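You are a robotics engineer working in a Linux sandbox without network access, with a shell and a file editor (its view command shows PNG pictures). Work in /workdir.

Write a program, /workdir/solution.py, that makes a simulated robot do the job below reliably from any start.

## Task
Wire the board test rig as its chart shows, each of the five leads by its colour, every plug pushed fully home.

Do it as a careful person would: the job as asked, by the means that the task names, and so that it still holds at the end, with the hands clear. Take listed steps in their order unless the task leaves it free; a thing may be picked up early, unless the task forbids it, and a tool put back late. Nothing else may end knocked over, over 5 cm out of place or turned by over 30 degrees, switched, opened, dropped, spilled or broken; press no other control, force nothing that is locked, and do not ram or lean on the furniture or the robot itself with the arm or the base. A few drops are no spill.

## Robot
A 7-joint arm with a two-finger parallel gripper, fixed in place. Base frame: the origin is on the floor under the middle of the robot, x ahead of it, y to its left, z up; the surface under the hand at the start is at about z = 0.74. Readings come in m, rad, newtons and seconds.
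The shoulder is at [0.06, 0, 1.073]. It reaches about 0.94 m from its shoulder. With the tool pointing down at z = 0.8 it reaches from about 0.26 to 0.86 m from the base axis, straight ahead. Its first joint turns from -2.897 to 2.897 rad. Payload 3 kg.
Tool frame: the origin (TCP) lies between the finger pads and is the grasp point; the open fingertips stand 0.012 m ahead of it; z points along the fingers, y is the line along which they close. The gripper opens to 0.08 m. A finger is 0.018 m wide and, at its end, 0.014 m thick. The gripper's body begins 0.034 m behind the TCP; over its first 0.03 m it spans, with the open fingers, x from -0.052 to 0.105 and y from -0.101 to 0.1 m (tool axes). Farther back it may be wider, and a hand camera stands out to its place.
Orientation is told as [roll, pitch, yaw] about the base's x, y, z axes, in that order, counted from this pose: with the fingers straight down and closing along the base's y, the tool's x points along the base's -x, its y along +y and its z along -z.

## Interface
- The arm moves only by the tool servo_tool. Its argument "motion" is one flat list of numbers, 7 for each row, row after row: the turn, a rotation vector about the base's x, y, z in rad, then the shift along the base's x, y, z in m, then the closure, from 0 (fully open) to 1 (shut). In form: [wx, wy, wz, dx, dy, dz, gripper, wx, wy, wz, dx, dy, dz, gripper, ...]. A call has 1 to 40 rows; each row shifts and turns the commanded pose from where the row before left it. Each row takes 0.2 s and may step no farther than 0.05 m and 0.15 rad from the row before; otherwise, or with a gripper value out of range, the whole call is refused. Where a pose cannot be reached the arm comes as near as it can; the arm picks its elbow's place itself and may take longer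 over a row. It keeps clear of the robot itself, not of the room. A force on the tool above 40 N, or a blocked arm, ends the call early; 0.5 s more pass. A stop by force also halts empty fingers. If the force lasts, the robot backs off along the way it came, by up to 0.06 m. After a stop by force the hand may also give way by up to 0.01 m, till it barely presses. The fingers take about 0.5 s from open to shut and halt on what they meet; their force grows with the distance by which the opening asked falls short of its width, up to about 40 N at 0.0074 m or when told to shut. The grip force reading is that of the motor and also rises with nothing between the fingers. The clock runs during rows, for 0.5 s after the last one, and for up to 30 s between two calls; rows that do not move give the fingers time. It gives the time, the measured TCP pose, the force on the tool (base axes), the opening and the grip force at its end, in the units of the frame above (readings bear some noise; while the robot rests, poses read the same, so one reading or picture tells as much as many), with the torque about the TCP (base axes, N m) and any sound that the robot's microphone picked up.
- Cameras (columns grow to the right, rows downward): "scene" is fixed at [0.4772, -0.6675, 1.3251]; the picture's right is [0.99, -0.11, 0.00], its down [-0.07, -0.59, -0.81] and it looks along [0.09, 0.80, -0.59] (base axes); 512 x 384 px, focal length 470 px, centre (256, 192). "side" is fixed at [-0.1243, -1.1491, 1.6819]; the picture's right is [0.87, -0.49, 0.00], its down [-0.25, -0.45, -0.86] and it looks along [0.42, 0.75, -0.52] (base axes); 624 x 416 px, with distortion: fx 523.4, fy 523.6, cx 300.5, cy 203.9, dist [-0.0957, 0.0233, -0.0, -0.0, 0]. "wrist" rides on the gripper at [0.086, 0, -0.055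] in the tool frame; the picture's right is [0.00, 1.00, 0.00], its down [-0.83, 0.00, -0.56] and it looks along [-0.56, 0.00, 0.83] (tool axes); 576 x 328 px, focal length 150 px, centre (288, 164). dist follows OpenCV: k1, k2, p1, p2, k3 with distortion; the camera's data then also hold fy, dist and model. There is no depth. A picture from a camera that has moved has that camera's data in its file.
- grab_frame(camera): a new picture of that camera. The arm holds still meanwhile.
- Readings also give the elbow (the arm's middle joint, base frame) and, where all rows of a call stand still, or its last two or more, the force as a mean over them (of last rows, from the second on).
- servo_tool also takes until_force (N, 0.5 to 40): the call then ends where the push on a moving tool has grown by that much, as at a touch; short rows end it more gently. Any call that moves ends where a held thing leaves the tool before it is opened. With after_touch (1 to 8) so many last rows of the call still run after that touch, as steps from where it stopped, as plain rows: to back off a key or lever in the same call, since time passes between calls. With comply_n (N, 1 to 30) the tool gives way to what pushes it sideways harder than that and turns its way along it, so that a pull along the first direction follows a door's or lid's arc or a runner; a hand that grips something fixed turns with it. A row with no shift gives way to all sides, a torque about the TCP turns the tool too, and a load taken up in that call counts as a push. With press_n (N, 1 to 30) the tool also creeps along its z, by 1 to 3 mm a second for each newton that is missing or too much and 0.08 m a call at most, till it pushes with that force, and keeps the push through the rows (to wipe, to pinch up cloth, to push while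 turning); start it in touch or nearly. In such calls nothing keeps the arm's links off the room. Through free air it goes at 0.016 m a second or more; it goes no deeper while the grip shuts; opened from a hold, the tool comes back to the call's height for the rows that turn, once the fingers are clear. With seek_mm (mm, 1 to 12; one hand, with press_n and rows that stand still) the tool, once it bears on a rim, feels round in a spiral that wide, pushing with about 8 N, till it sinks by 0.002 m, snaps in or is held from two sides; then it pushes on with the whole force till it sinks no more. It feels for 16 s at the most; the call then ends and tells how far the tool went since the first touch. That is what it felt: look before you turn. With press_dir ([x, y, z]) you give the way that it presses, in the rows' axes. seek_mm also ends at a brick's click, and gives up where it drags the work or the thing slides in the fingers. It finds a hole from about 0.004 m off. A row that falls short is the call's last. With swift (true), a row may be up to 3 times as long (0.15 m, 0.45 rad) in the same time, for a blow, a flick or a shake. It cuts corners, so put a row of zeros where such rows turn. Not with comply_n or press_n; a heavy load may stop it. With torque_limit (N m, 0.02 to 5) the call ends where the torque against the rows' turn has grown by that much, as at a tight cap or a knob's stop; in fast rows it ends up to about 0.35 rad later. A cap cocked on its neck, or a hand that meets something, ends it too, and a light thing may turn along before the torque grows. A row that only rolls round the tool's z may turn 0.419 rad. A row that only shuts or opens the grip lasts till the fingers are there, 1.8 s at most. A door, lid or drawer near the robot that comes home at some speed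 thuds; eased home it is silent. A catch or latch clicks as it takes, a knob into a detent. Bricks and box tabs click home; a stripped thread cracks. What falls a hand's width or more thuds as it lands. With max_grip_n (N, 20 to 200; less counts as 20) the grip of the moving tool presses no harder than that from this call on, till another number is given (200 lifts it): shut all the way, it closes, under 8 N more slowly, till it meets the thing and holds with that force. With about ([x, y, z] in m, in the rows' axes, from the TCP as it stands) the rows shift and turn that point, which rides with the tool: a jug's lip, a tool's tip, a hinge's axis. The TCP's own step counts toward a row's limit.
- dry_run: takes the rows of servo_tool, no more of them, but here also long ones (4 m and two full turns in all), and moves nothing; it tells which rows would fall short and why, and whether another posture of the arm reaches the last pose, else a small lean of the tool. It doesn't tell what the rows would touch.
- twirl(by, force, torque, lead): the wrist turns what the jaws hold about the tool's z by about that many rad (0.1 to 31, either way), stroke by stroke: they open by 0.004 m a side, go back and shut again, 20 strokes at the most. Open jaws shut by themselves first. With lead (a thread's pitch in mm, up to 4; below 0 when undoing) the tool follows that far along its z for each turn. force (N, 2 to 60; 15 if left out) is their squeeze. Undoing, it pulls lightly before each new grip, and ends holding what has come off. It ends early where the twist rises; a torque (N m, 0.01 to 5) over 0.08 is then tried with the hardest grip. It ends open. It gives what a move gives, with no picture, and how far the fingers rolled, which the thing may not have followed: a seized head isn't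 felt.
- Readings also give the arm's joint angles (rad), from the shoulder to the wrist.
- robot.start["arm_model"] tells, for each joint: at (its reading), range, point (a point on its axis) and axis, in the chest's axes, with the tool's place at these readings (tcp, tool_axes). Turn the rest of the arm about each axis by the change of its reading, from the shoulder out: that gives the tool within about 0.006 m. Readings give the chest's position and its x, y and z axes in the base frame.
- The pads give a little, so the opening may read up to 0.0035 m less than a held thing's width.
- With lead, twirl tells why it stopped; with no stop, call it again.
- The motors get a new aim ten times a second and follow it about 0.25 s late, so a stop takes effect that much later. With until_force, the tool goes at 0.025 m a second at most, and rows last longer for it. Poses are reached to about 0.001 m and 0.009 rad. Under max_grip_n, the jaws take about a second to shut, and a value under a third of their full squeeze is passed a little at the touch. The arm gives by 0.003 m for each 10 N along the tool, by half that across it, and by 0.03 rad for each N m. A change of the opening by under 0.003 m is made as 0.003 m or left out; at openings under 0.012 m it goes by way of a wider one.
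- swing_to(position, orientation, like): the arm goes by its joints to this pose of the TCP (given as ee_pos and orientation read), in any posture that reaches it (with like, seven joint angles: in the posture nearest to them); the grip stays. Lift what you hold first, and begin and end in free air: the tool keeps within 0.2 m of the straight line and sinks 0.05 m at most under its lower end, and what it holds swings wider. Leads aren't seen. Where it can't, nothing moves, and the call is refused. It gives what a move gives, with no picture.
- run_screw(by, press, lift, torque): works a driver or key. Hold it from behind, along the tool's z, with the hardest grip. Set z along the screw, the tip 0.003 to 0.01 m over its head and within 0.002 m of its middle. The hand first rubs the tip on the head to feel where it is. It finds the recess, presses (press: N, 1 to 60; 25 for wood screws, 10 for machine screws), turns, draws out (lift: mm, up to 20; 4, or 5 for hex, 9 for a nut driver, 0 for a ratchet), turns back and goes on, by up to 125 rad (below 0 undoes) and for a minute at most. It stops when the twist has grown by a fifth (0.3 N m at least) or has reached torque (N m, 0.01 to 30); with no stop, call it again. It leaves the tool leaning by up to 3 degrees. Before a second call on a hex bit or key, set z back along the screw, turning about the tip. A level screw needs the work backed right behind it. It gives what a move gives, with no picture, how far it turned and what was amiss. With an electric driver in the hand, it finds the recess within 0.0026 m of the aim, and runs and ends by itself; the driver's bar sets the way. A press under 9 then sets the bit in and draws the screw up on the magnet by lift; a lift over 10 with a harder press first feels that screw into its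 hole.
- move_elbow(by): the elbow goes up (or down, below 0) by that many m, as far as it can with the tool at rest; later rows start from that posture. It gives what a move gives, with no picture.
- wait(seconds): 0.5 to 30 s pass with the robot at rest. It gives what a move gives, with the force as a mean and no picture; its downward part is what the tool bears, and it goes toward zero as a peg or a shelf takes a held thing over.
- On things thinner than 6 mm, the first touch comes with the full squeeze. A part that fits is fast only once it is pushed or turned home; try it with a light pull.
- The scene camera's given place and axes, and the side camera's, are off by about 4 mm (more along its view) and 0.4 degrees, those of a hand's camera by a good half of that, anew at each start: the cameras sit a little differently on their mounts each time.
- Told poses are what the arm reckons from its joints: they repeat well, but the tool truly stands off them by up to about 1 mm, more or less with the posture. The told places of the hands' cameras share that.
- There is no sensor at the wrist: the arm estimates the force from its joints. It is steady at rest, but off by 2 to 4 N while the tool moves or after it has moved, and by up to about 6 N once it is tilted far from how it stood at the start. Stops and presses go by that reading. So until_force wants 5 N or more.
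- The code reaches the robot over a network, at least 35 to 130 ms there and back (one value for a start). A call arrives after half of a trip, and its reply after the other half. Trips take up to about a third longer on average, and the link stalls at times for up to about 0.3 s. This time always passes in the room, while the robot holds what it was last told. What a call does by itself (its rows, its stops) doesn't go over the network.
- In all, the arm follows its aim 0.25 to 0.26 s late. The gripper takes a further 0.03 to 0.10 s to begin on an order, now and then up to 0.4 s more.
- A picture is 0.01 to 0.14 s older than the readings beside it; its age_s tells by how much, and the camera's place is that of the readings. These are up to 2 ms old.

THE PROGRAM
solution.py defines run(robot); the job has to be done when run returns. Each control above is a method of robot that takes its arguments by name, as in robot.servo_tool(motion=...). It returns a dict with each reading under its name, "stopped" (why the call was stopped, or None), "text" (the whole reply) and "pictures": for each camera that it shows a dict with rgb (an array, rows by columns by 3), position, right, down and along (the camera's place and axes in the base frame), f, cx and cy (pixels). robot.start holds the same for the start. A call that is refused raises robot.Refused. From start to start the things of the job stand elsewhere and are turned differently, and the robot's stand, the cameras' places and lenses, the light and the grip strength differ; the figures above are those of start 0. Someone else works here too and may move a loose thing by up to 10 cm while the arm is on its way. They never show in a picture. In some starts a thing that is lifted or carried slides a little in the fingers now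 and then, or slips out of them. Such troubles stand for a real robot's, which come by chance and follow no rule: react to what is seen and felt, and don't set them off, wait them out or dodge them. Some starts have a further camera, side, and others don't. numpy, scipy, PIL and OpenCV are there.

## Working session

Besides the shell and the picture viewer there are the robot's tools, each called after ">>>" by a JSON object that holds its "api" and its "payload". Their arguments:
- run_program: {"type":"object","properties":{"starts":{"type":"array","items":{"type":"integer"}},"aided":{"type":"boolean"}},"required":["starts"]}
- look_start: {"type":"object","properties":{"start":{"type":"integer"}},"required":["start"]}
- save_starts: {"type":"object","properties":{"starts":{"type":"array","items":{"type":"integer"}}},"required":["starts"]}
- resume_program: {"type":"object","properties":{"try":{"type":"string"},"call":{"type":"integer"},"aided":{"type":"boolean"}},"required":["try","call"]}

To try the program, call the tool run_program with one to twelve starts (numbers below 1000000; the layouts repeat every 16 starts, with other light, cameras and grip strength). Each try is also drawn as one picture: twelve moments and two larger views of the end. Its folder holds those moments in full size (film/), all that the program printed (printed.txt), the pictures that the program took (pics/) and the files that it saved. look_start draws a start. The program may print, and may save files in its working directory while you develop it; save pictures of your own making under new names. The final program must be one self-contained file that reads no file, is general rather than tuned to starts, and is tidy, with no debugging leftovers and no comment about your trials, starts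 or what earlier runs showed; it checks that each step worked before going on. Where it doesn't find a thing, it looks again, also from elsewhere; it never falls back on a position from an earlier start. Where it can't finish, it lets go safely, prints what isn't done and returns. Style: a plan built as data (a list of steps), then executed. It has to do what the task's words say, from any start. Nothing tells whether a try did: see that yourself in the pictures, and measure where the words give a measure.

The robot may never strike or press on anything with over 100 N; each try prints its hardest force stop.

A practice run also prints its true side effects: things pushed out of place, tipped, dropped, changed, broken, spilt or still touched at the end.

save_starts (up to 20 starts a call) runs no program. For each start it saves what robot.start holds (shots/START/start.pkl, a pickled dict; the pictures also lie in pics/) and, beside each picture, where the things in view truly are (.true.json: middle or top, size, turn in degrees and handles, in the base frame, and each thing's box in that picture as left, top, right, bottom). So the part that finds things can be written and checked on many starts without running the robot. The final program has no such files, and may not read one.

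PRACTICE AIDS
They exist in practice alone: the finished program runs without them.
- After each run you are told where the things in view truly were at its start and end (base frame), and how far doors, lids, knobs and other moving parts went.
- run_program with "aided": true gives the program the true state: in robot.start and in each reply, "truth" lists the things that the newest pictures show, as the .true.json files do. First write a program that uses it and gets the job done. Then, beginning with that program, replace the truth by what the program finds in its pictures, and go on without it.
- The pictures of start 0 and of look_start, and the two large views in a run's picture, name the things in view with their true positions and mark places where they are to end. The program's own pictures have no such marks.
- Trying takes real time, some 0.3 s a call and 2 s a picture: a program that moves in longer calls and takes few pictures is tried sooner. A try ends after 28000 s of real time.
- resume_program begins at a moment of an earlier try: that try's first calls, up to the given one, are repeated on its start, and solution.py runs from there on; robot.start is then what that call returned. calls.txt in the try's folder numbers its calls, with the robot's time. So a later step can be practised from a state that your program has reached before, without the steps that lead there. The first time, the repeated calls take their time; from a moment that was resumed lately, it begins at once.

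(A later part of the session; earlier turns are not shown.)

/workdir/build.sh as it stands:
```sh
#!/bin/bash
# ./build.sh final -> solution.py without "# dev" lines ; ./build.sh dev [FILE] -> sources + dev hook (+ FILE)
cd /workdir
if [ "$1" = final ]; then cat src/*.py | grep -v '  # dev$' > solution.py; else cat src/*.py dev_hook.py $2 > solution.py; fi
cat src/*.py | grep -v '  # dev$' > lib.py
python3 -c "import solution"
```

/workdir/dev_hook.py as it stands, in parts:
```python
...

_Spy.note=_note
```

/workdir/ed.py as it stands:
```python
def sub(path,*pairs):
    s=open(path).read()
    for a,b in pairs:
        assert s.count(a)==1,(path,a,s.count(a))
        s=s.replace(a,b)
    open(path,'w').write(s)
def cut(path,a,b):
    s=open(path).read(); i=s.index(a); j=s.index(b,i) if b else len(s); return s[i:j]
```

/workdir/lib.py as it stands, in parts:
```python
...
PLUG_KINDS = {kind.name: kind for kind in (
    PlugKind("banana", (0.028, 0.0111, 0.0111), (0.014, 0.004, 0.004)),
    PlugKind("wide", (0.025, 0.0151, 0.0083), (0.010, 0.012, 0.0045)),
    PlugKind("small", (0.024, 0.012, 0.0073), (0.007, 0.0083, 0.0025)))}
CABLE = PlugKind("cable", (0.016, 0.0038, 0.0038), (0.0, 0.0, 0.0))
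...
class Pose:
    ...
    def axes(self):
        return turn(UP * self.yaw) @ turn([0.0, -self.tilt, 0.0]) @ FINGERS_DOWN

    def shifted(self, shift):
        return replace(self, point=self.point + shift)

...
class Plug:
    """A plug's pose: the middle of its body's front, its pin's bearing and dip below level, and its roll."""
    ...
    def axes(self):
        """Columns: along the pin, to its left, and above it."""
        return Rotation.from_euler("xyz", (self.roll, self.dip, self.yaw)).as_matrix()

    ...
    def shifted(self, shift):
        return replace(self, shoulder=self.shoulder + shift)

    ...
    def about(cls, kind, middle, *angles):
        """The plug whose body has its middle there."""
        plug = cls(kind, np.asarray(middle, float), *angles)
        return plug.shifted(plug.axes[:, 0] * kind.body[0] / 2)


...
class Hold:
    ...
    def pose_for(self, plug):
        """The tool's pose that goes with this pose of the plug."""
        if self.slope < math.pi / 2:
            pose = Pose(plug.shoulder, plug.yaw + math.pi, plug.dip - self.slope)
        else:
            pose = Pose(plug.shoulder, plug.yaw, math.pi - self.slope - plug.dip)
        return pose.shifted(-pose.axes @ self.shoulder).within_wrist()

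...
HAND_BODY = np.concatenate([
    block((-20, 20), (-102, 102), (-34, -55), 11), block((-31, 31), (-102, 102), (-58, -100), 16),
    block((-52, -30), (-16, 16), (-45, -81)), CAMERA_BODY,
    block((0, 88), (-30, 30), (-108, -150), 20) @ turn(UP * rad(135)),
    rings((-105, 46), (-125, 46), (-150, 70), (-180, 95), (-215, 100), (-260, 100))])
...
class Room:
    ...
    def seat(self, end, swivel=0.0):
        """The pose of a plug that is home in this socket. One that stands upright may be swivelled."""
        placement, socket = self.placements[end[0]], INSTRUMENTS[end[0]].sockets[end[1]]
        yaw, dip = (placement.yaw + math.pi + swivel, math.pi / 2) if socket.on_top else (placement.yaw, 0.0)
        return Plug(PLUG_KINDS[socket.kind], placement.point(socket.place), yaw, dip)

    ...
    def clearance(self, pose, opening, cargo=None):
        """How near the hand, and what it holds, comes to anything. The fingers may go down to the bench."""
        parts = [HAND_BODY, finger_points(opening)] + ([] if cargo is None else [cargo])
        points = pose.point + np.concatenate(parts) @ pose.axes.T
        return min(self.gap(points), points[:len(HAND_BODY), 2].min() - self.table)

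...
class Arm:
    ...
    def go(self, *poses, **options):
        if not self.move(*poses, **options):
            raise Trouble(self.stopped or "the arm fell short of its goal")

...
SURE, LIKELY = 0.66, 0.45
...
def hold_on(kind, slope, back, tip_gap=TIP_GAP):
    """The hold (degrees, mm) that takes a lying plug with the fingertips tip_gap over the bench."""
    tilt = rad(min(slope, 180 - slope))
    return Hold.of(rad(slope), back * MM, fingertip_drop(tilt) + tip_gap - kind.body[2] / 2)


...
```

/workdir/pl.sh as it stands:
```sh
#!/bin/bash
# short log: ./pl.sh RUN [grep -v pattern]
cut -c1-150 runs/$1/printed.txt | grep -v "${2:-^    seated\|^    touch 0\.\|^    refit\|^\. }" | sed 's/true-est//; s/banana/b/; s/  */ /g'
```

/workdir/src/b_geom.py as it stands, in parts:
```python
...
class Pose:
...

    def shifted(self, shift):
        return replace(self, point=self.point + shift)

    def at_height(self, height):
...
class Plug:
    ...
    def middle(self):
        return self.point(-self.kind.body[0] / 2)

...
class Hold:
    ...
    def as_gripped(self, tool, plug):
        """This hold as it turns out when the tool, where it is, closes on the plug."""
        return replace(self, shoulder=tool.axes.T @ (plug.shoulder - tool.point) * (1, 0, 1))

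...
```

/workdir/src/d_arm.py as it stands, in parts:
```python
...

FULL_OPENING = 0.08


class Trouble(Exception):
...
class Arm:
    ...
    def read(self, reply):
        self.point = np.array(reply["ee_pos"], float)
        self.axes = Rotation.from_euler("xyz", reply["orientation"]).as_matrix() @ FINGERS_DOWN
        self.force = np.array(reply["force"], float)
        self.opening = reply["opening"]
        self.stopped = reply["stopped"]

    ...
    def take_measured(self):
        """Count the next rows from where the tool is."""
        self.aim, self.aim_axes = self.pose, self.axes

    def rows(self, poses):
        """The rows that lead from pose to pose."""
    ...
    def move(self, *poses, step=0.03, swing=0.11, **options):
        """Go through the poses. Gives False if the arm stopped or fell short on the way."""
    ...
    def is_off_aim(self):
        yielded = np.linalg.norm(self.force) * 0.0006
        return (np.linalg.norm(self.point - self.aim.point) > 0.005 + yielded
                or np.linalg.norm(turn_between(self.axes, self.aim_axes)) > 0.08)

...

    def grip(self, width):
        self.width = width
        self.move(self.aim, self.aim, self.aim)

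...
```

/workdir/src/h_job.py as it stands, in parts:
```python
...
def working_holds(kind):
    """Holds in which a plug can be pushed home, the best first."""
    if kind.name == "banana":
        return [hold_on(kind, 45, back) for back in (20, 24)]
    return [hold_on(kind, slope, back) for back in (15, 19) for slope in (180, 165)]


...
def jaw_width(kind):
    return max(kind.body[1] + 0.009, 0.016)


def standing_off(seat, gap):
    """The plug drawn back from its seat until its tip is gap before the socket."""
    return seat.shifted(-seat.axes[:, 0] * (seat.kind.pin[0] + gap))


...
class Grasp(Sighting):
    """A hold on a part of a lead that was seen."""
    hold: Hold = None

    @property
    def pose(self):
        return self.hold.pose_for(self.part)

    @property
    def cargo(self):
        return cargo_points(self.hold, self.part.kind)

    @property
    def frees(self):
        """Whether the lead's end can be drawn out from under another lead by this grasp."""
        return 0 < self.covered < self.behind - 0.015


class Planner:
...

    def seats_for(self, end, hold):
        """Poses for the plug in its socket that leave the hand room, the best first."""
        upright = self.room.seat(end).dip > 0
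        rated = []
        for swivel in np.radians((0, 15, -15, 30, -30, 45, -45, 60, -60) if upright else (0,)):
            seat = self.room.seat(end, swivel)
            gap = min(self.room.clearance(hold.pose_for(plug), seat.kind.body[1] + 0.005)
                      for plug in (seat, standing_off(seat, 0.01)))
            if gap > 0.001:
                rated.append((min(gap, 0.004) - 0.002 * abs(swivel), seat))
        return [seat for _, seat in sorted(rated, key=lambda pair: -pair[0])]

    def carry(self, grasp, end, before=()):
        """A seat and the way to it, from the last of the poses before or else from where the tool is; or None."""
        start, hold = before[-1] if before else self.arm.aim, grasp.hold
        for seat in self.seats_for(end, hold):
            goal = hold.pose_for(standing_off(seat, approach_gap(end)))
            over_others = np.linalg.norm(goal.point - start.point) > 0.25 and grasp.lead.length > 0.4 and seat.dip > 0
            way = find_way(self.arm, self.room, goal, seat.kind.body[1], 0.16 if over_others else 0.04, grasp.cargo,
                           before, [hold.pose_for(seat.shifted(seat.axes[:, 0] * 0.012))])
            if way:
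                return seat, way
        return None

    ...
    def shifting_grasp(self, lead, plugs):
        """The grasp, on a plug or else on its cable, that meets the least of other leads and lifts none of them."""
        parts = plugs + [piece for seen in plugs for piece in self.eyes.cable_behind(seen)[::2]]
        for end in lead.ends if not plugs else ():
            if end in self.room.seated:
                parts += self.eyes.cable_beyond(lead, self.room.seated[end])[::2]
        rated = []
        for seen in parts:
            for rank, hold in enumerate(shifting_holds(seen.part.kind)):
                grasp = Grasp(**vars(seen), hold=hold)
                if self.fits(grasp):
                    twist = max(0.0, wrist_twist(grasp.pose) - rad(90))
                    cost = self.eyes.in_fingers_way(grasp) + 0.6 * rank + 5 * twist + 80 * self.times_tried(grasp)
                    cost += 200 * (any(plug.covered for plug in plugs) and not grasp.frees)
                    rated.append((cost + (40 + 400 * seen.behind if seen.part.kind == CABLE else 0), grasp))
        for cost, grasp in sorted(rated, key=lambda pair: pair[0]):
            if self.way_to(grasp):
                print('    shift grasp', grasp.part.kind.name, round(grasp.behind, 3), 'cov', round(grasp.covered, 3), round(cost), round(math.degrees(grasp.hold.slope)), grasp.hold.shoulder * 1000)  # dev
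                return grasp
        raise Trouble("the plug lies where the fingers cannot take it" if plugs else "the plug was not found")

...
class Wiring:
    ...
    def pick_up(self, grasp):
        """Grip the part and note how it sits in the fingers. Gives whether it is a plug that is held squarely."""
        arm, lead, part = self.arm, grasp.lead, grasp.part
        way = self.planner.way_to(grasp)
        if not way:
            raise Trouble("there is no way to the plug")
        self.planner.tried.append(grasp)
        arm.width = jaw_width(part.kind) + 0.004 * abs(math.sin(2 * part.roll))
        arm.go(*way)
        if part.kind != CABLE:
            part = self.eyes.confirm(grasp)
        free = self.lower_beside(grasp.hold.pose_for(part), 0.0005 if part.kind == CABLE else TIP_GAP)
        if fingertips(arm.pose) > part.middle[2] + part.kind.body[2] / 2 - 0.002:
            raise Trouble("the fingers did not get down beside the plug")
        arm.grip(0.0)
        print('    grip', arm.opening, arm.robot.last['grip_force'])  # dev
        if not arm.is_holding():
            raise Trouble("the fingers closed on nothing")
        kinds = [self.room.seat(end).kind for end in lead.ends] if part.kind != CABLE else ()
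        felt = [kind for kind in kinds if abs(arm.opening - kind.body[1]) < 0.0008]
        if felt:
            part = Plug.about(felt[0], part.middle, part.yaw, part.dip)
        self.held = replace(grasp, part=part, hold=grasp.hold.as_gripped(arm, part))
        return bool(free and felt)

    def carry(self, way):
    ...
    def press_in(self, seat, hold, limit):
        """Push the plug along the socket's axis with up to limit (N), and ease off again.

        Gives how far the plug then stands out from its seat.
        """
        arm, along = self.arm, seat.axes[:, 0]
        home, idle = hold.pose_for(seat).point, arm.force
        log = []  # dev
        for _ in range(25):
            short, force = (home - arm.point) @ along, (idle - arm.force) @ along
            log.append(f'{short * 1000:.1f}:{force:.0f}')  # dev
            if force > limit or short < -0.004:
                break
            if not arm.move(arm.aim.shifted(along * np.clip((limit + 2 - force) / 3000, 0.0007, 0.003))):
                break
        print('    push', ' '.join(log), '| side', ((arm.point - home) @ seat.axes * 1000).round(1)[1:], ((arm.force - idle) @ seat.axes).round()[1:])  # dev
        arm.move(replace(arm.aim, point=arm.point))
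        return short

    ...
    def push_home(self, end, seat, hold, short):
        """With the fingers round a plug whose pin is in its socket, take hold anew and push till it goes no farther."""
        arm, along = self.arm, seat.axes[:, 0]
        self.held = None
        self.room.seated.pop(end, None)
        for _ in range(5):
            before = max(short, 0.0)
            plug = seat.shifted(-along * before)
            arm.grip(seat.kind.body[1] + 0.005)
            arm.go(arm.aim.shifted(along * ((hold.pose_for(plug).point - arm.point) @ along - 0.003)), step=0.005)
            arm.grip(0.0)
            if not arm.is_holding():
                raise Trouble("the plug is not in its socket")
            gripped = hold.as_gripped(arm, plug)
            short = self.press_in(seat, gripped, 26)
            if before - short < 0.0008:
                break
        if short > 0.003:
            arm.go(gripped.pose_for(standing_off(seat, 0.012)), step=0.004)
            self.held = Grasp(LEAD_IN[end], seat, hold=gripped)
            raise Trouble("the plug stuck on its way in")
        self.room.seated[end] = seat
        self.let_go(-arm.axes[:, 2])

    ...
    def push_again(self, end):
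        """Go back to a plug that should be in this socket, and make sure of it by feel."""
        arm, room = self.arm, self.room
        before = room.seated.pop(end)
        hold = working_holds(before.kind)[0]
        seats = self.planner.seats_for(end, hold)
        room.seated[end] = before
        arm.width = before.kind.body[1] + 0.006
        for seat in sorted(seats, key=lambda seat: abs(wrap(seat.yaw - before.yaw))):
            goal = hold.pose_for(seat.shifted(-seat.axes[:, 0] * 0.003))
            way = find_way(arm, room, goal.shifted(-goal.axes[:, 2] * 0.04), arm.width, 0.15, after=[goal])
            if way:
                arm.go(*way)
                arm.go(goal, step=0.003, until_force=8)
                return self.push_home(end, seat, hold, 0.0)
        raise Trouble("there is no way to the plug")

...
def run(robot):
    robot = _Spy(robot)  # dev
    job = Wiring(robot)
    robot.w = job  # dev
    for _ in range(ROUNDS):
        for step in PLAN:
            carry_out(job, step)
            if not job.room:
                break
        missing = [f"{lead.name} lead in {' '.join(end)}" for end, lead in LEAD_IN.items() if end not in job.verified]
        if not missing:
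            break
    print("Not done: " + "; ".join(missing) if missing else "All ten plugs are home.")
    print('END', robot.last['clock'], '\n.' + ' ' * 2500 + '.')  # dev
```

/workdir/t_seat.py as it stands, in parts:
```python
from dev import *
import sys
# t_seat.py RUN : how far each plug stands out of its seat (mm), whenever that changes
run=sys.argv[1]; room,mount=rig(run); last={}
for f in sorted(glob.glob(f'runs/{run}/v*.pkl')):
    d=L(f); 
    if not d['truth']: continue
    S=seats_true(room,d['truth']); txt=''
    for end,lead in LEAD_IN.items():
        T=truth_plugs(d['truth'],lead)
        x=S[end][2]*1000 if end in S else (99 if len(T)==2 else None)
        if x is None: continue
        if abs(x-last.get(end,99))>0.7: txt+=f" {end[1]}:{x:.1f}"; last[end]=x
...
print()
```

```bash
cd /workdir && python3 - <<'E'
from lib import *
k=PLUG_KINDS['banana']
for s in (45,47,48,50):
    h=hold_on(k,s,20)
    p=Plug.about(k,(0.5,0,0.74+0.00555),0.0)
    pose=h.pose_for(p)
    pts=pose.point+HAND_BODY@pose.axes.T
    i=pts[:,2].argmin()
    print(s,(pts[:,2].min()-0.74)*1000,HAND_BODY[i],pose.point,math.degrees(pose.tilt))
E
grep -h "touch" runs/01[5-9]*/printed.txt | awk '{print $2}' | sort -n | uniq -c | tr '\n' ' '
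```

```text
45 11.099494936611665 [-0.052 -0.016 -0.045] [4.94000000e-01 2.44929360e-18 7.56049242e-01] -45.0
47 8.625697353938143 [-0.052 -0.016 -0.045] [4.94000000e-01 2.44929360e-18 7.55966164e-01] -47.0
48 7.3852170669270745 [-0.052 -0.016 -0.045] [4.94000000e-01 2.44929360e-18 7.55917871e-01] -48.00000000000001
50 4.898982698016696 [-0.052 -0.016 -0.045] [4.94000000e-01 2.44929360e-18 7.55807851e-01] -50.0
      1 -0.3       4 -0.2       7 -0.1       9 -0.0       6 0.0      16 0.1      23 0.2      24 0.3      23 0.4      17 0.5       9 0.6      11 0.7       3 0.8       1 0.9       1 1.7       1 1.9       1 2.9       1 3.1       1 3.7       1 3.8       1 3.9       1 4.9 
```

```bash
cd /workdir && python3 - <<'E'
from ed import *
sub('src/d_arm.py',
("FULL_OPENING = 0.08\n","FULL_OPENING = 0.08\nGIVE = 0.0006\n"),
("        yielded = np.linalg.norm(self.force) * 0.0006\n        return (np.linalg.norm(self.point - self.aim.point) > 0.005 + yielded\n",
 "        return (np.linalg.norm(self.point - self.aim.point) > 0.005 + GIVE * np.linalg.norm(self.force)\n"),
("    def grip(self, width):",'''    def nudge(self, shift):
        """Shift the aim a little, however far the tool lags behind it."""
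        aim = self.aim.shifted(shift)
        self.read(self.robot.servo_tool(motion=self.rows([aim])))
        self.aim, self.aim_axes = aim, aim.axes
        if self.stopped:
            self.take_measured()

    def ease_off(self, load):
        """Take this load (N) off the tool and leave it where it is."""
        point, lag = self.point, self.aim.point - self.point
        self.nudge(-lag * min(1.0, (0.001 + GIVE * max(load, 0.0)) / (np.linalg.norm(lag) + 1e-9)))
        self.aim = replace(self.aim, point=point)

    def grip(self, width):'''))
sub('src/h_job.py',
("""        for _ in range(25):
            short, force = (home - arm.point) @ along, (idle - arm.force) @ along
            log.append(f'{short * 1000:.1f}:{force:.0f}')  # dev
            if force > limit or short < -0.004:
                break
            if not arm.move(arm.aim.shifted(along * np.clip((limit + 2 - force) / 3000, 0.0007, 0.003))):
                break
""","""        force = 0.0
        for _ in range(25):
            arm.nudge(along * np.clip((limit + 2 - force) / 3000, 0.0007, 0.003))
            short, force = (home - arm.point) @ along, (idle - arm.force) @ along
            log.append(f'{short * 1000:.1f}:{force:.0f}' + '!' * ('out of reach' in arm.robot.last['text']))  # dev
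            if force > limit or short < -0.004 or arm.stopped:
                break
"""),
("        arm.move(replace(arm.aim, point=arm.point))\n        return short","        arm.ease_off(force)\n        return short"),
("[hold_on(kind, 45, back) for back in (20, 24)]","[hold_on(kind, 47, back) for back in (20, 24)]"),
("""                    rated.append((cost + (40 + 400 * seen.behind if seen.part.kind == CABLE else 0), grasp))""",
"""                    cost += 40 + 400 * seen.behind if seen.part.kind == CABLE else 70 * (seen.score < SURE)
                    rated.append((cost, grasp))"""))
E
./build.sh dev
```

```text
(no output)
```

>>> {"api": "run_program", "payload": {"starts": [9,10,11,12,13,14], "aided": true}}

```text
start 9: the program ran to its end; ended at 1497 s after 1243 calls; force stops 0; side effects: none; picture: runs/022_start9/film.png
truly, at the start (base frame, m): red test lead middle [0.56, 0.336, 0.744]; red banana plug middle [0.523, 0.244, 0.746], turned 162.0 degrees; red banana plug middle [0.491, 0.281, 0.746], turned 117.0 degrees; yellow test lead middle [0.482, -0.093, 0.743]; yellow banana plug middle [0.482, 0.012, 0.746], turned -11.0 degrees; yellow banana plug middle [0.523, 0.003, 0.746], turned -11.0 degrees; black test lead middle [0.605, 0.244, 0.743]; black banana plug middle [0.581, 0.096, 0.746], turned 174.0 degrees; black banana plug middle [0.623, 0.092, 0.746], turned 179.0 degrees; white usb lead middle [0.51, -0.247, 0.742]; white wide usb plug middle [0.509, -0.15, 0.744], turned -12.0 degrees; white small usb plug middle [0.55, -0.159, 0.744], turned -12.0 degrees; blue usb lead middle [0.655, -0.328, 0.742]; blue wide usb plug middle [0.608, -0.239, 0.744], turned 19.0 degrees; blue small usb plug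 middle [0.648, -0.226, 0.744], turned 19.0 degrees
truly, at the end (base frame, m): red test lead middle [0.633, 0.195, 0.789]; red banana plug middle [0.684, 0.252, 0.766], turned 91.0 degrees; red banana plug middle [0.683, 0.169, 0.787], turned -89.0 degrees; yellow test lead middle [0.733, 0.085, 0.84]; yellow banana plug middle [0.683, 0.14, 0.787], turned -135.0 degrees; yellow banana plug middle [0.691, 0.028, 0.779], turned 91.0 degrees; black test lead middle [0.645, 0.159, 0.783]; black banana plug middle [0.684, 0.328, 0.766], turned -89.0 degrees; black banana plug middle [0.691, -0.01, 0.779], turned 90.0 degrees; white usb lead middle [0.592, -0.262, 0.747]; white wide usb plug middle [0.673, -0.285, 0.754], turned -90.0 degrees; white small usb plug middle [0.672, -0.207, 0.753], turned -90.0 degrees; blue usb lead middle [0.587, -0.129, 0.747]; blue wide usb plug middle [0.673, -0.163, 0.753], turned -90.0 degrees; blue small usb plug middle [0.662, -0.062, 0.753], turned -90.0 degrees
                                                                                                                                                                                                                                                                                                                                                                                                                                                                                                                                                                                                                                                                                                                                                                                                                                                                                                                                                                                                                                                                                                                                                                                                                                                                                                                                                                                                                                    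                                                                                                                                                                                                                                                                                                                                                                                                                                                                                                                                                                                                                                                                                                                                                                                                                                                                                                                                                                                                                                                                                                                                                              .

start 10: the simulator could not run this start; take another

start 11: the program ran to its end; ended at 1440 s after 1220 calls; force stops 0; side effects: none; picture: runs/022_start11/film.png
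truly, at the start (base frame, m): red test lead middle [0.327, 0.63, 0.743]; red banana plug middle [0.36, 0.535, 0.746], turned -149.0 degrees; red banana plug middle [0.396, 0.557, 0.746], turned -149.0 degrees; yellow test lead middle [0.538, 0.321, 0.743]; yellow banana plug middle [0.482, 0.41, 0.746], turned 21.0 degrees; yellow banana plug middle [0.521, 0.425, 0.746], turned 21.0 degrees; black test lead middle [0.365, 0.615, 0.745]; black banana plug middle [0.476, 0.515, 0.746], turned -123.0 degrees; black banana plug middle [0.499, 0.55, 0.746], turned -123.0 degrees; white usb lead middle [0.646, 0.198, 0.742]; white wide usb plug middle [0.593, 0.279, 0.744], turned 20.0 degrees; white small usb plug middle [0.633, 0.294, 0.744], turned 20.0 degrees; blue usb lead middle [0.676, 0.302, 0.742]; blue wide usb plug middle [0.599, 0.369, 0.744], turned 37.0 degrees; blue small usb plug middle [0.633, 0.394, 0.744], turned 37.0 degrees
truly, at the end (base frame, m): red test lead middle [0.404, 0.618, 0.793]; red banana plug middle [0.469, 0.638, 0.787], turned 136.0 degrees; red banana plug middle [0.411, 0.697, 0.766], turned -45.0 degrees; yellow test lead middle [0.563, 0.611, 0.847]; yellow banana plug middle [0.49, 0.618, 0.787], turned -89.0 degrees; yellow banana plug middle [0.575, 0.544, 0.779], turned 135.0 degrees; black test lead middle [0.429, 0.589, 0.767]; black banana plug middle [0.602, 0.517, 0.779], turned 135.0 degrees; black banana plug middle [0.358, 0.751, 0.766], turned -45.0 degrees; white usb lead middle [0.719, 0.265, 0.745]; white wide usb plug middle [0.783, 0.309, 0.753], turned -45.0 degrees; white small usb plug middle [0.728, 0.363, 0.753], turned -42.0 degrees; blue usb lead middle [0.616, 0.358, 0.746]; blue wide usb plug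 middle [0.697, 0.396, 0.753], turned -45.0 degrees; blue small usb plug middle [0.618, 0.459, 0.753], turned -44.0 degrees
                                                                                                                                                                                                                                                                                                                                                                                                                                                                                                                                                                                                                                                                                                                                                                                                                                                                                                                                                                                                                                                                                                                                                                                                                                                                                                                                                                                                                                                                                                                                                                                                                                                                                                                                                                                                                                                                                                                                                                                                                                                                                                                                                                                                                                                                                                                                                                    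                                                                                                                                                                                                                              .

start 12: the program ran to its end; ended at 1439 s after 1172 calls; force stops 0; side effects: none; picture: runs/022_start12/film.png
truly, at the start (base frame, m): red test lead middle [0.409, 0.249, 0.743]; red banana plug middle [0.386, 0.152, 0.746], turned 179.0 degrees; red banana plug middle [0.428, 0.151, 0.746], turned 179.0 degrees; yellow test lead middle [0.387, -0.031, 0.743]; yellow banana plug middle [0.385, 0.074, 0.746], turned -10.0 degrees; yellow banana plug middle [0.426, 0.066, 0.746], turned -10.0 degrees; black test lead middle [0.619, 0.289, 0.742]; black banana plug middle [0.557, 0.161, 0.746], turned 145.0 degrees; black banana plug middle [0.591, 0.137, 0.746], turned 145.0 degrees; white usb lead middle [0.599, -0.107, 0.742]; white wide usb plug middle [0.588, -0.01, 0.744], turned -6.0 degrees; white small usb plug middle [0.63, -0.015, 0.744], turned -6.0 degrees; blue usb lead middle [0.643, -0.294, 0.742]; blue wide usb plug middle [0.611, -0.197, 0.744], turned 6.0 degrees; blue small usb plug middle [0.653, -0.193, 0.744], turned 6.0 degrees
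truly, at the end (base frame, m): red test lead middle [0.624, 0.25, 0.791]; red banana plug middle [0.683, 0.219, 0.787], turned 90.0 degrees; red banana plug middle [0.684, 0.302, 0.766], turned -90.0 degrees; yellow test lead middle [0.686, 0.119, 0.792]; yellow banana plug middle [0.683, 0.19, 0.787], turned -136.0 degrees; yellow banana plug middle [0.691, 0.078, 0.779], turned 89.0 degrees; black test lead middle [0.654, 0.19, 0.778]; black banana plug middle [0.691, 0.04, 0.779], turned 90.0 degrees; black banana plug middle [0.684, 0.378, 0.766], turned -90.0 degrees; white usb lead middle [0.602, -0.228, 0.749]; white wide usb plug middle [0.673, -0.235, 0.754], turned -90.0 degrees; white small usb plug middle [0.672, -0.157, 0.753], turned -90.0 degrees; blue usb lead middle [0.643, -0.107, 0.746]; blue wide usb plug middle [0.673, -0.113, 0.753], turned -90.0 degrees; blue small usb plug middle [0.662, -0.012, 0.753], turned -90.0 degrees
                                                                                                                                                                                                                                                                                                                                                                                                                                                                                                                                                                                                                                                                                                                                                                                                                                                                                                                                                                                                                                                                                                                                                                                                                                                                                                                                                                                                                                                                                          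                                                                                                                                                                                                                                                                                                                                                                                                                                                                                                                                                                                                                                                                                                                                                                                                                                                                                                                                                                                                                                                                                                        .

start 13: the program ran to its end; ended at 2746 s after 2061 calls; force stops 0; side effects: none; picture: runs/022_start13/film.png
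truly, at the start (base frame, m): red test lead middle [0.235, 0.513, 0.743]; red banana plug middle [0.295, 0.433, 0.746], turned -131.0 degrees; red banana plug middle [0.322, 0.464, 0.746], turned -131.0 degrees; yellow test lead middle [0.464, 0.331, 0.743]; yellow banana plug middle [0.365, 0.365, 0.746], turned 59.0 degrees; yellow banana plug middle [0.386, 0.401, 0.746], turned 59.0 degrees; black test lead middle [0.387, 0.651, 0.742]; black banana plug middle [0.463, 0.534, 0.746], turned -159.0 degrees; black banana plug middle [0.503, 0.549, 0.746], turned -160.0 degrees; white usb lead middle [0.597, 0.248, 0.742]; white wide usb plug middle [0.543, 0.329, 0.744], turned 21.0 degrees; white small usb plug middle [0.582, 0.343, 0.744], turned 21.0 degrees; blue usb lead middle [0.738, 0.279, 0.742]; blue wide usb plug middle [0.648, 0.326, 0.744], turned 50.0 degrees; blue small usb plug middle [0.676, 0.358, 0.744], turned 50.0 degrees
truly, at the end (base frame, m): red test lead middle [0.371, 0.653, 0.789]; red banana plug middle [0.434, 0.673, 0.787], turned 136.0 degrees; red banana plug middle [0.376, 0.733, 0.766], turned -45.0 degrees; yellow test lead middle [0.501, 0.6, 0.787]; yellow banana plug middle [0.455, 0.653, 0.787], turned -91.0 degrees; yellow banana plug middle [0.539, 0.579, 0.779], turned 134.0 degrees; black test lead middle [0.428, 0.623, 0.766]; black banana plug middle [0.322, 0.786, 0.766], turned -45.0 degrees; black banana plug middle [0.566, 0.552, 0.779], turned 136.0 degrees; white usb lead middle [0.66, 0.31, 0.747]; white wide usb plug middle [0.748, 0.345, 0.754], turned -45.0 degrees; white small usb plug middle [0.693, 0.4, 0.753], turned -45.0 degrees; blue usb lead middle [0.577, 0.395, 0.747]; blue wide usb plug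 middle [0.661, 0.431, 0.753], turned -45.0 degrees; blue small usb plug middle [0.583, 0.495, 0.753], turned -45.0 degrees
                                                                                                                                                                                                                                                                                                                                                                                                                                                                                                                                                                                                                                                                                                                                                                                                                                                                                                                                                                                                                                                                                                                                                                                                                                                                                                                                                                                                                                                                                                                                                                                                                                                                                                                                                                                                                                                                                                                                                                                                                                                                                                                                                                                                                                                                                                                                                                    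                                                                                                                                                                                                                              .

start 14: the program ran to its end; ended at 1507 s after 1227 calls; force stops 0; side effects: none; picture: runs/022_start14/film.png
truly, at the start (base frame, m): red test lead middle [0.239, 0.538, 0.743]; red banana plug middle [0.321, 0.481, 0.746], turned -112.0 degrees; red banana plug middle [0.337, 0.52, 0.746], turned -112.0 degrees; yellow test lead middle [0.499, 0.29, 0.743]; yellow banana plug middle [0.395, 0.279, 0.746], turned 85.0 degrees; yellow banana plug middle [0.399, 0.32, 0.746], turned 85.0 degrees; black test lead middle [0.382, 0.531, 0.742]; black banana plug middle [0.491, 0.422, 0.746], turned -110.0 degrees; black banana plug middle [0.506, 0.462, 0.746], turned -110.0 degrees; white usb lead middle [0.643, 0.198, 0.742]; white wide usb plug middle [0.548, 0.216, 0.744], turned 68.0 degrees; white small usb plug middle [0.559, 0.239, 0.744], turned 78.0 degrees; blue usb lead middle [0.732, 0.232, 0.742]; blue wide usb plug middle [0.651, 0.293, 0.744], turned 41.0 degrees; blue small usb plug middle [0.683, 0.321, 0.744], turned 41.0 degrees
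truly, at the end (base frame, m): red test lead middle [0.373, 0.582, 0.786]; red banana plug middle [0.434, 0.603, 0.787], turned 136.0 degrees; red banana plug middle [0.376, 0.662, 0.766], turned -45.0 degrees; yellow test lead middle [0.508, 0.534, 0.789]; yellow banana plug middle [0.455, 0.582, 0.787], turned -90.0 degrees; yellow banana plug middle [0.539, 0.508, 0.779], turned 134.0 degrees; black test lead middle [0.419, 0.568, 0.794]; black banana plug middle [0.322, 0.715, 0.766], turned -45.0 degrees; black banana plug middle [0.567, 0.482, 0.779], turned 136.0 degrees; white usb lead middle [0.659, 0.239, 0.747]; white wide usb plug middle [0.748, 0.274, 0.754], turned -45.0 degrees; white small usb plug middle [0.693, 0.329, 0.753], turned -45.0 degrees; blue usb lead middle [0.564, 0.329, 0.747]; blue wide usb plug middle [0.662, 0.36, 0.753], turned -45.0 degrees; blue small usb plug middle [0.583, 0.425, 0.753], turned -45.0 degrees
                                                                                                                                                                                                                                                                                                                                                                                                                                                                                                                                                                                                                                                                                                                                                                                                                                                                                                                                                                                                                                                                                                                                                                                                                                                                                                                                                                                                                                                                                           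                                                                                                                                                                                                                                                                                                                                                                                                                                                                                                                                                                                                                                                                                                                                                                                                                                                                                                                                                                                                                                                                                                       .
```

```bash
cd /workdir && for s in 9 11 12 13 14; do echo "== $s"; python3 t_seat.py 022_start$s; grep -c . runs/022_start$s/printed.txt; grep "Trouble\|stop\]\|short\]\|look \|done\|All ten" runs/022_start$s/printed.txt | cut -c1-160; done
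```

```text
== 9
#039 find black t250 -:0.8; #063 find blue t436 USB:0.9; #072 find white t511 OUT:0.3; #091 find white t645 IN:0.2; #107 find red t783 5V:0.4; #129 find red t948 +:0.7; #146 find yellow t1103 A:-0.8; #155 find yellow t1193 BAT+:-0.4; #164 find black t1289 COM:-0.8; #173 check hub t1431 BAT-:-0.4; 
163
Trouble in step ('connect', 'red', 0): the fingers closed on nothing
    look white n2 0.87 out 1.0
    look white n2 0.85 out 1.0
    look blue n2 0.91 out 1.0
    look blue n2 0.93 out 1.0
    look black n2 0.62 out -0.5
    look yellow n2 0.92 out -0.5
    look yellow n2 0.91 out 0.0
    look red n2 0.94 out 0.0
    look red n2 0.91 out 0.5
    look black n2 0.84 out -0.5
All ten plugs are home.
== 11
#038 find black t249 -:-0.6; #062 find blue t455 USB:-0.3; #077 hand blue t574 USB:0.4; #078 find white t598 OUT:-0.1; #087 find white t702 IN:-0.4; #104 find red t874 IN:0.3 5V:0.4; #113 find red t954 +:0.0; #122 find yellow t1039 A:-0.5; #131 find yellow t1140 BAT+:-0.2; #140 find black t1245 COM:-0.5; #149 check hub t1368 BAT-:-0.2; 
154
    look white n2 0.85 out 0.5
    look white n2 0.65 out 1.0
    look blue n2 0.93 out 1.0
    look blue n2 0.83 out 0.5
    look black n2 0.63 out 0.0
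    look yellow n2 0.91 out 0.5
    look yellow n2 0.93 out 0.0
    look red n2 0.84 out -0.5
    look red n2 0.94 out -0.5
    look black n2 0.82 out 0.0
All ten plugs are home.
== 12
#036 find black t239 -:-0.5; #060 find blue t413 USB:-0.4; #085 find white t605 OUT:-0.5; #094 find white t681 5V:-0.4; #110 find red t814 IN:-0.5; #119 find red t900 +:-0.6; #128 find yellow t982 A:0.4; #137 find yellow t1070 BAT+:0.5; #154 find black t1256 COM:0.4; #163 check hub t1366 BAT-:0.5; 
154
    look white n2 0.91 out 1.0
    look white n2 0.87 out 1.0
    look blue n2 0.78 out 1.0
    look blue n2 0.89 out 1.0
    look black n2 0.67 out -1.0
    look yellow n2 0.86 out -0.5
    look yellow n2 0.89 out -0.5
    look red n2 0.82 out -0.5
    look red n2 0.93 out -0.5
    look black n2 0.90 out -1.0
All ten plugs are home.
== 13
#039 find black t271 -:-0.3; #063 find blue t473 USB:-0.4; #072 find white t550 OUT:0.3; #088 find white t693 IN:-1.5; #105 find red t839 5V:-0.3; #114 find red t929 +:-1.1; #123 find yellow t1021 A:-0.3; #132 find yellow t1115 BAT+:0.1; #277 find black t2475 COM:-0.3; #294 check hub t2671 BAT-:0.1; 
249
Trouble in step ('connect', 'yellow', 0): the plug does not stay where it can be taken
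Trouble in step ('connect', 'yellow', 0): the plug does not stay where it can be taken
Trouble in step ('connect', 'yellow', 0): the plug does not stay where it can be taken
    look white n2 0.90 out 1.5
    look white n2 0.87 out 1.0
    look blue n2 0.92 out 1.0
    look blue n2 0.91 out 1.0
    look black n2 0.48 out -2.0
    look yellow n2 0.81 out 0.5
    look yellow n2 0.83 out 0.5
    look red n2 0.82 out 0.0
    look red n2 0.93 out 0.0
    look black n2 0.83 out -1.0
All ten plugs are home.
== 14
#039 find black t267 -:-0.5; #063 find blue t454 OUT:0.1; #087 find white t638 USB:-0.5; #103 find white t781 5V:0.3; #112 find red t859 IN:-0.9; #121 find red t945 +:-0.5; #130 find yellow t1031 A:-0.8; #139 find yellow t1118 BAT+:-0.4; #156 find black t1287 COM:-0.8; #165 check hub t1437 -:0.2 BAT-:-0.4; 
167
    look white n2 0.91 out 1.0
    look white n2 0.87 out 1.0
    look blue n2 0.92 out 0.5
    look blue n2 0.91 out 1.0
    look black n2 0.58 out -1.0
    look yellow n2 0.78 out 0.5
    look yellow n2 0.87 out 0.0
    look red n2 0.82 out -1.0
    look red n2 0.94 out -0.5
    look black n2 0.84 out -1.5
All ten plugs are home.
```

```bash
cd /workdir && ./pl.sh 022_start13 '^    seated\|^    touch 0\.\|^\. \|hover\|look' | awk '/connect yellow 1/{f=1} f' | head -120 | cut -c1-130
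```

```text
connect yellow 1 1016.8
 find 0.94 b [-249, -144, 5] y104 d0 r0 #129 [0.5, -0.2, 0.8] yaw -0 dip 0
 find 0.94 b [-208, -134, 5] y105 d0 r0 #129 [0.2, -0.4, 0.8] yaw 0 dip 0
 try True 0 0
 grip 0.0113 31.7
 in hand 0.0113 BAT+ sw -0 b [25, -114, 72] y180 d91 r0 #131 [0.5, 0.1, 0.5] yaw 0 dip 90
 push 13.5:-1 12.6:2 10.9:3 7.2:4 6.4:7 5.7:10 4.6:14 0.5:14 0.5:17 0.5:19 0.4:23 | side [ 0.5 -0.7] [-1. 2.]
 push 0.3:5 0.2:9 0.1:15 0.1:20 0.1:24 0.1:26 -0.0:27 | side [0.3 0.1] [1. 9.]
connect yellow 0 1110.6
 find 0.95 b [-93, -170, 10] y168 d14 r10 #138 [-0.0, 0.4, 1.2] yaw 17 dip 10
 try True 0 0
 grip 0.0148 32.3
 aside [-210. -90. 6.] 0
 find 0.95 b [-149, -104, 8] y146 d2 r38 #146 [0.5, -0.0, 0.2] yaw 0 dip 0
 try True 0 0
 grip 0.0157 32.4
 aside [-210. -30. 6.] 0
 find 0.95 b [-151, -59, 7] y137 d2 r31 #154 [0.1, 0.8, 0.8] yaw -0 dip 0
 try True 0 0
 grip 0.0148 31.5
 aside [-210. -150. 6.] 0
 find 0.95 b [-180, -149, 8] y164 d3 r-17 #162 [0.4, 0.1, 1.0] yaw -0 dip 0
 try True 0 0
 grip 0.0157 31.7
 aside [-210. -210. 6.] 0
 find 0.92 b [-179, -201, 5] y-178 d0 r0 #170 [0.3, 0.4, 2.8] yaw -1 dip 0
 try True 0 0
 grip 0.0154 31.9
 aside [-180. -270. 6.] 0
Trouble in step ('connect', 'yellow', 0): the plug does not stay where it can be taken
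connect yellow 0 1478.5
 find 0.93 b [-160, -258, 8] y-162 d5 r-5 #178 [-0.1, 0.7, 1.7] yaw -0 dip 1
 try True 0 0
 grip 0.0154 32.4
 aside [-150. -210. 6.] -60
 find 0.94 b [-149, -211, 8] y175 d5 r-1 #186 [0.2, -0.2, 1.8] yaw 1 dip 2
 try True 0 0
 grip 0.0157 32.2
 aside [-150. -90. 6.] -60
 find 0.95 b [-147, -91, 8] y138 d3 r42 #194 [0.2, 0.2, 0.4] yaw 0 dip 0
 try True 0 0
 grip 0.0157 32.1
 aside [-210. -30. 6.] 0
 find 0.95 b [-158, -63, 8] y138 d2 r31 #202 [0.2, 0.1, 0.3] yaw -0 dip 0
 try True 0 0
 grip 0.0145 32.8
 aside [-210. -90. 6.] 0
 find 0.94 b [-189, -99, 8] y157 d2 r7 #210 [-0.3, 0.9, 0.6] yaw -1 dip 0
 try True 0 0
 grip 0.0148 32.0
 aside [-150. -150. 6.] -30
Trouble in step ('connect', 'yellow', 0): the plug does not stay where it can be taken
connect yellow 0 1844.2
 find 0.92 b [-148, -149, 8] y154 d3 r3 #218 [-0.2, -0.3, 1.8] yaw 0 dip 1
 try True 0 0
 grip 0.0154 31.9
 aside [-210. -150. 6.] 0
 find 0.95 b [-182, -149, 7] y165 d3 r-16 #226 [0.3, -0.5, 0.9] yaw -1 dip 0
 try True 0 1
 grip 0.0157 32.2
 aside [-210. -210. 6.] 0
 find 0.92 b [-182, -203, 5] y-178 d0 r0 #234 [0.8, 0.1, 2.8] yaw -0 dip 0
 try True 0 1
 grip 0.0157 32.3
 aside [-180. -270. 6.] 0
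 find 0.93 b [-161, -258, 8] y-162 d4 r-4 #242 [-0.1, 1.0, 1.4] yaw 1 dip 1
 try True 0 1
 grip 0.0157 32.5
 aside [-150. -210. 6.] -60
 find 0.95 b [-148, -211, 8] y175 d5 r12 #250 [-0.2, 0.8, 1.2] yaw 1 dip 2
 try True 0 1
 grip 0.0154 32.1
 aside [-150. -90. 6.] -60
Trouble in step ('connect', 'yellow', 0): the plug does not stay where it can be taken
connect yellow 0 2208.4
 find 0.95 b [-149, -91, 8] y138 d3 r41 #258 [-0.3, -0.5, 0.2] yaw -0 dip 0
 try True 0 1
 grip 0.0157 32.0
 aside [-210. -30. 6.] 0
 find 0.94 b [-157, -64, 8] y139 d3 r30 #266 [-0.1, 0.3, 0.8] yaw 0 dip 0
 try True 0 1
 grip 0.0142 32.0
 aside [-120. -30. 6.] -150
 find 0.93 b [-106, -34, 5] y71 d0 r0 #274 [1.2, -0.2, 1.8] yaw -1 dip 0
 try True 0 0
 grip 0.0113 32.0
 in hand 0.0113 COM sw 45 b [15, 1, 79] y-135 d90 r0 #276 [0.4, -0.1, 1.6] yaw 89 dip 89
 push 13.8:3 12.2:4 10.0:6 7.1:6 6.0:9 5.3:13 0.5:10 0.5:16 0.5:20 0.5:22 | side [ 0.1 -1.2] [-2. 1.]
 push 0.5:5 0.5:11 0.4:16 0.4:22 0.4:25 0.4:27 | side [0.4 0.3] [-5. 7.]
connect black 0 1 2469.4
 find 0.87 b [-222, 283, 5] y-101 d0 r0 #283 [1.2, 1.2, 2.8] yaw 2 dip 0
 try True 0 0
 try True 0 0
 shift grasp b 0.0 cov 0.0 1 0 [14. 0. 7.65]
 grip 0.0113 32.3
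 aside [-210. 90. 6.] 0
 find 0.89 b [-208, 95, 5] y-91 d0 r0 #291 [1.6, 1.4, 2.8] yaw 2 dip 0
 try True 0 0
 grip 0.0116 32.2
 in hand 0.0113 BAT- sw -0 b [24, -150, 71] y180 d90 r0 #293 [0.2, -0.1, 1.2] yaw 2 dip 90
 push 14.5:1 13.4:4 11.0:5 7.3:5 6.6:8 5.6:11 4.8:15 0.4:11 0.4:16 0.4:20 0.3:21 | side [ 0.3 -0.7] [2. 5.]
 push 0.3:5 0.3:9 0.2:14 0.2:19 0.1:24 0.1:27 | side [-0.1 -0.1] [-0. 10.]
inspect 2665.5
stand_clear 2736.1
All ten plugs are home.
END 2746.4 
```

```bash
cd /workdir && python3 - <<'E'
from ed import *
sub('src/b_geom.py',
("""    def shifted(self, shift):
        return replace(self, shoulder=self.shoulder + shift)
""",'''    @property
    def width(self):
        """How much room the body takes between fingers that close level on it."""
        return self.kind.body[1] * abs(math.cos(self.roll)) + self.kind.body[2] * abs(math.sin(self.roll))

    def shifted(self, shift):
        return replace(self, shoulder=self.shoulder + shift)
'''))
sub('src/h_job.py',
('''    def seats_for(self, end, hold):
        """Poses for the plug in its socket that leave the hand room, the best first."""''',
'''    def seats_for(self, end, hold, roll):
        """Poses for the plug in its socket that leave the hand room, the best first."""'''),
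("""            seat = self.room.seat(end, swivel)
            gap = min(self.room.clearance(hold.pose_for(plug), seat.kind.body[1] + 0.005)""",
"""            seat = replace(self.room.seat(end, swivel), roll=roll)
            gap = min(self.room.clearance(hold.pose_for(plug), seat.width + 0.005)"""),
("        for seat in self.seats_for(end, hold):\n            goal = hold","        for seat in self.seats_for(end, hold, 0.0 if before else grasp.part.roll):\n            goal = hold"),
("goal, seat.kind.body[1], 0.16 if over_others","goal, seat.width, 0.16 if over_others"),
("""        kinds = [self.room.seat(end).kind for end in lead.ends] if part.kind != CABLE else ()
        felt = [kind for kind in kinds if abs(arm.opening - kind.body[1]) < 0.0008]
        if felt:
            part = Plug.about(felt[0], part.middle, part.yaw, part.dip)
        self.held = replace(grasp, part=part, hold=grasp.hold.as_gripped(arm, part))
        return bool(free and felt)
""","""        felt = as_felt(part, [self.room.seat(end).kind for end in lead.ends], arm.opening)
        self.held = replace(grasp, part=felt or part, hold=grasp.hold.as_gripped(arm, felt or part))
        return bool(free and felt)
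"""),
("def standing_off(seat, gap):",'''def as_felt(part, kinds, opening):
    """The plug of one of these kinds that fits the fingers' opening, or None. A banana plug may be held by its edges."""
    for kind in kinds if part.kind != CABLE else ():
        flat = Plug.about(kind, part.middle, part.yaw, part.dip)
        if abs(opening - flat.width) < 0.0008:
            return flat
        on_edge = replace(flat, roll=math.pi / 4)
        if kind.name == "banana" and flat.width < opening < on_edge.width + 0.0005:
            return on_edge
    return None


def standing_off(seat, gap):'''),
("            arm.grip(seat.kind.body[1] + 0.005)\n            arm.go(arm.aim.shifted(along","            arm.grip(seat.width + 0.005)\n            arm.go(arm.aim.shifted(along"),
("self.planner.seats_for(end, hold)\n","self.planner.seats_for(end, hold, before.roll)\n"),
("        arm.width = before.kind.body[1] + 0.006\n","        arm.width = before.width + 0.006\n"),
("        arm.width = jaw_width(part.kind) + 0.004 * abs(math.sin(2 * part.roll))\n","        arm.width = jaw_width(part.kind) + 0.004 * (part.middle[2] - self.room.table > part.kind.body[2] / 2 + 0.001)\n"),
)
E
grep -n "body\[1\]" src/*.py | cut -c1-170; ./pl.sh 022_start9 '^    seated\|^    touch 0\.\|^\. \|hover\|look\|push' | awk '/connect red 0/{f=1} f' | head -40 | cut -c1-130
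```

```text
src/b_geom.py:89:        return self.kind.body[1] * abs(math.cos(self.roll)) + self.kind.body[2] * abs(math.sin(self.roll))
src/f_plugs.py:227:    close = Evidence(pictures, lead, plug, plug.kind.body[1] / 2 + 0.0045, 0.013)
src/g_eyes.py:142:        beside = span(plug.kind.body[1] / 2 + 0.003, jaw_width(plug.kind) / 2 + 0.015, MM)
src/h_job.py:49:    return max(kind.body[1] + 0.009, 0.016)
connect red 0 779.9
 find 0.95 b [-200, 317, 5] y179 d0 r0 #113 [1.8, -0.2, 0.4] yaw 180 dip 0
 find 0.96 b [-173, 222, 5] y-152 d0 r0 #116 [1.1, -0.7, 0.4] yaw -180 dip 0
 shift grasp cable 0.103 cov 0.078 148 0 [8. 0. 7.1]
 touch 4.5
 grip 0.0 24.2
Trouble in step ('connect', 'red', 0): the fingers closed on nothing
connect red 0 845.3
 find 0.92 b [-200, 319, 5] y-178 d0 r0 #123 [1.2, 0.5, 0.4] yaw -179 dip 0
 find 0.96 b [-173, 223, 5] y-152 d0 r0 #126 [0.6, -0.0, 0.4] yaw -180 dip 0
 try True 1 0
 grip 0.0112 32.2
 in hand 0.0115 + sw -0 b [-29, 113, 25] y0 d-0 r0 #128 [-0.4, 0.1, 0.3] yaw 179 dip -1
connect red 1 939.5
 find 0.93 b [-221, 307, 5] y142 d0 r0 #135 [1.6, 0.6, 0.4] yaw -180 dip 0
 try True 42 0
 try True 32 0
 shift grasp b 0.0 cov 0.0 20 160 [-16.1228 0. 20.0266]
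 grip 0.0112 32.1
 aside [-270. 180. 6.] 30
 find 0.95 b [-263, 180, 5] y-179 d0 r0 #143 [1.5, 0.3, 0.4] yaw -180 dip 0
 try True 4 0
 grip 0.0112 31.6
 in hand 0.0112 A sw 0 b [18, 30, 80] y180 d90 r0 #145 [-0.1, -0.4, 0.5] yaw -180 dip 86
connect yellow 1 1098.0
 find 0.96 b [-144, -140, 5] y79 d0 r0 #152 [0.3, 0.2, 0.4] yaw 0 dip 0
 find 0.96 b [-185, -132, 5] y79 d0 r0 #152 [1.3, 0.0, 0.4] yaw 0 dip 0
 try True 0 0
 grip 0.0112 31.8
 in hand 0.0112 BAT+ sw -0 b [23, -113, 71] y179 d90 r0 #154 [0.2, -0.3, 0.6] yaw -0 dip 89
connect yellow 0 1187.8
 find 0.97 b [-87, -156, 10] y163 d13 r9 #161 [1.1, -0.2, 0.9] yaw 29 dip 11
 try True 0 0
 grip 0.0112 32.2
 in hand 0.0112 COM sw 45 b [18, -1, 79] y-135 d90 r0 #163 [0.6, -0.7, -1.9] yaw 92 dip 87
connect black 0 1 1283.3
 find 0.81 b [-250, 232, 5] y-165 d0 r0 #170 [1.6, 1.4, 2.4] yaw 1 dip 0
 try True 0 0
 grip 0.0115 32.1
 in hand 0.0112 BAT- sw -0 b [25, -152, 71] y180 d90 r0 #172 [1.5, -0.3, 1.2] yaw 0 dip 84
```

```bash
cd /workdir && python3 - <<'E'
from ed import *
sub('src/h_job.py',("0.0 if before else grasp.part.roll","grasp.part.roll"))
sub('dev_hook.py',("_Spy.note=_note","_Spy.note=_note"))
sub('src/h_job.py',("""    print('END', robot.last['clock'], '\\n.' + ' ' * 2500 + '.')  # dev""","""    print('END', robot.last['clock'], '\\n.' + ' ' * 2500 + '.')  # dev"""))
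E
cat > rep.sh <<'E'
#!/bin/bash
# rep.sh RUNNUMBER : summary of each start
cd /workdir
for d in runs/$1_start*; do r=$(basename $d); echo "== $r $(grep -c 'aside \[' $d/printed.txt) asides; $(grep -h 'END' $d/printed.txt) $(grep -h 'Not done\|All ten' $d/printed.txt)"; python3 t_seat.py $r | sed 's/#[0-9]* [a-z]* [a-z]* //g'; grep "Trouble\|stop\]\|short\]\|Error" $d/printed.txt | cut -c1-160; grep "look " $d/printed.txt | awk '$4<0.5||$6>1.6'; done
E
chmod +x rep.sh; ./build.sh dev
```

```text
(no output)
```

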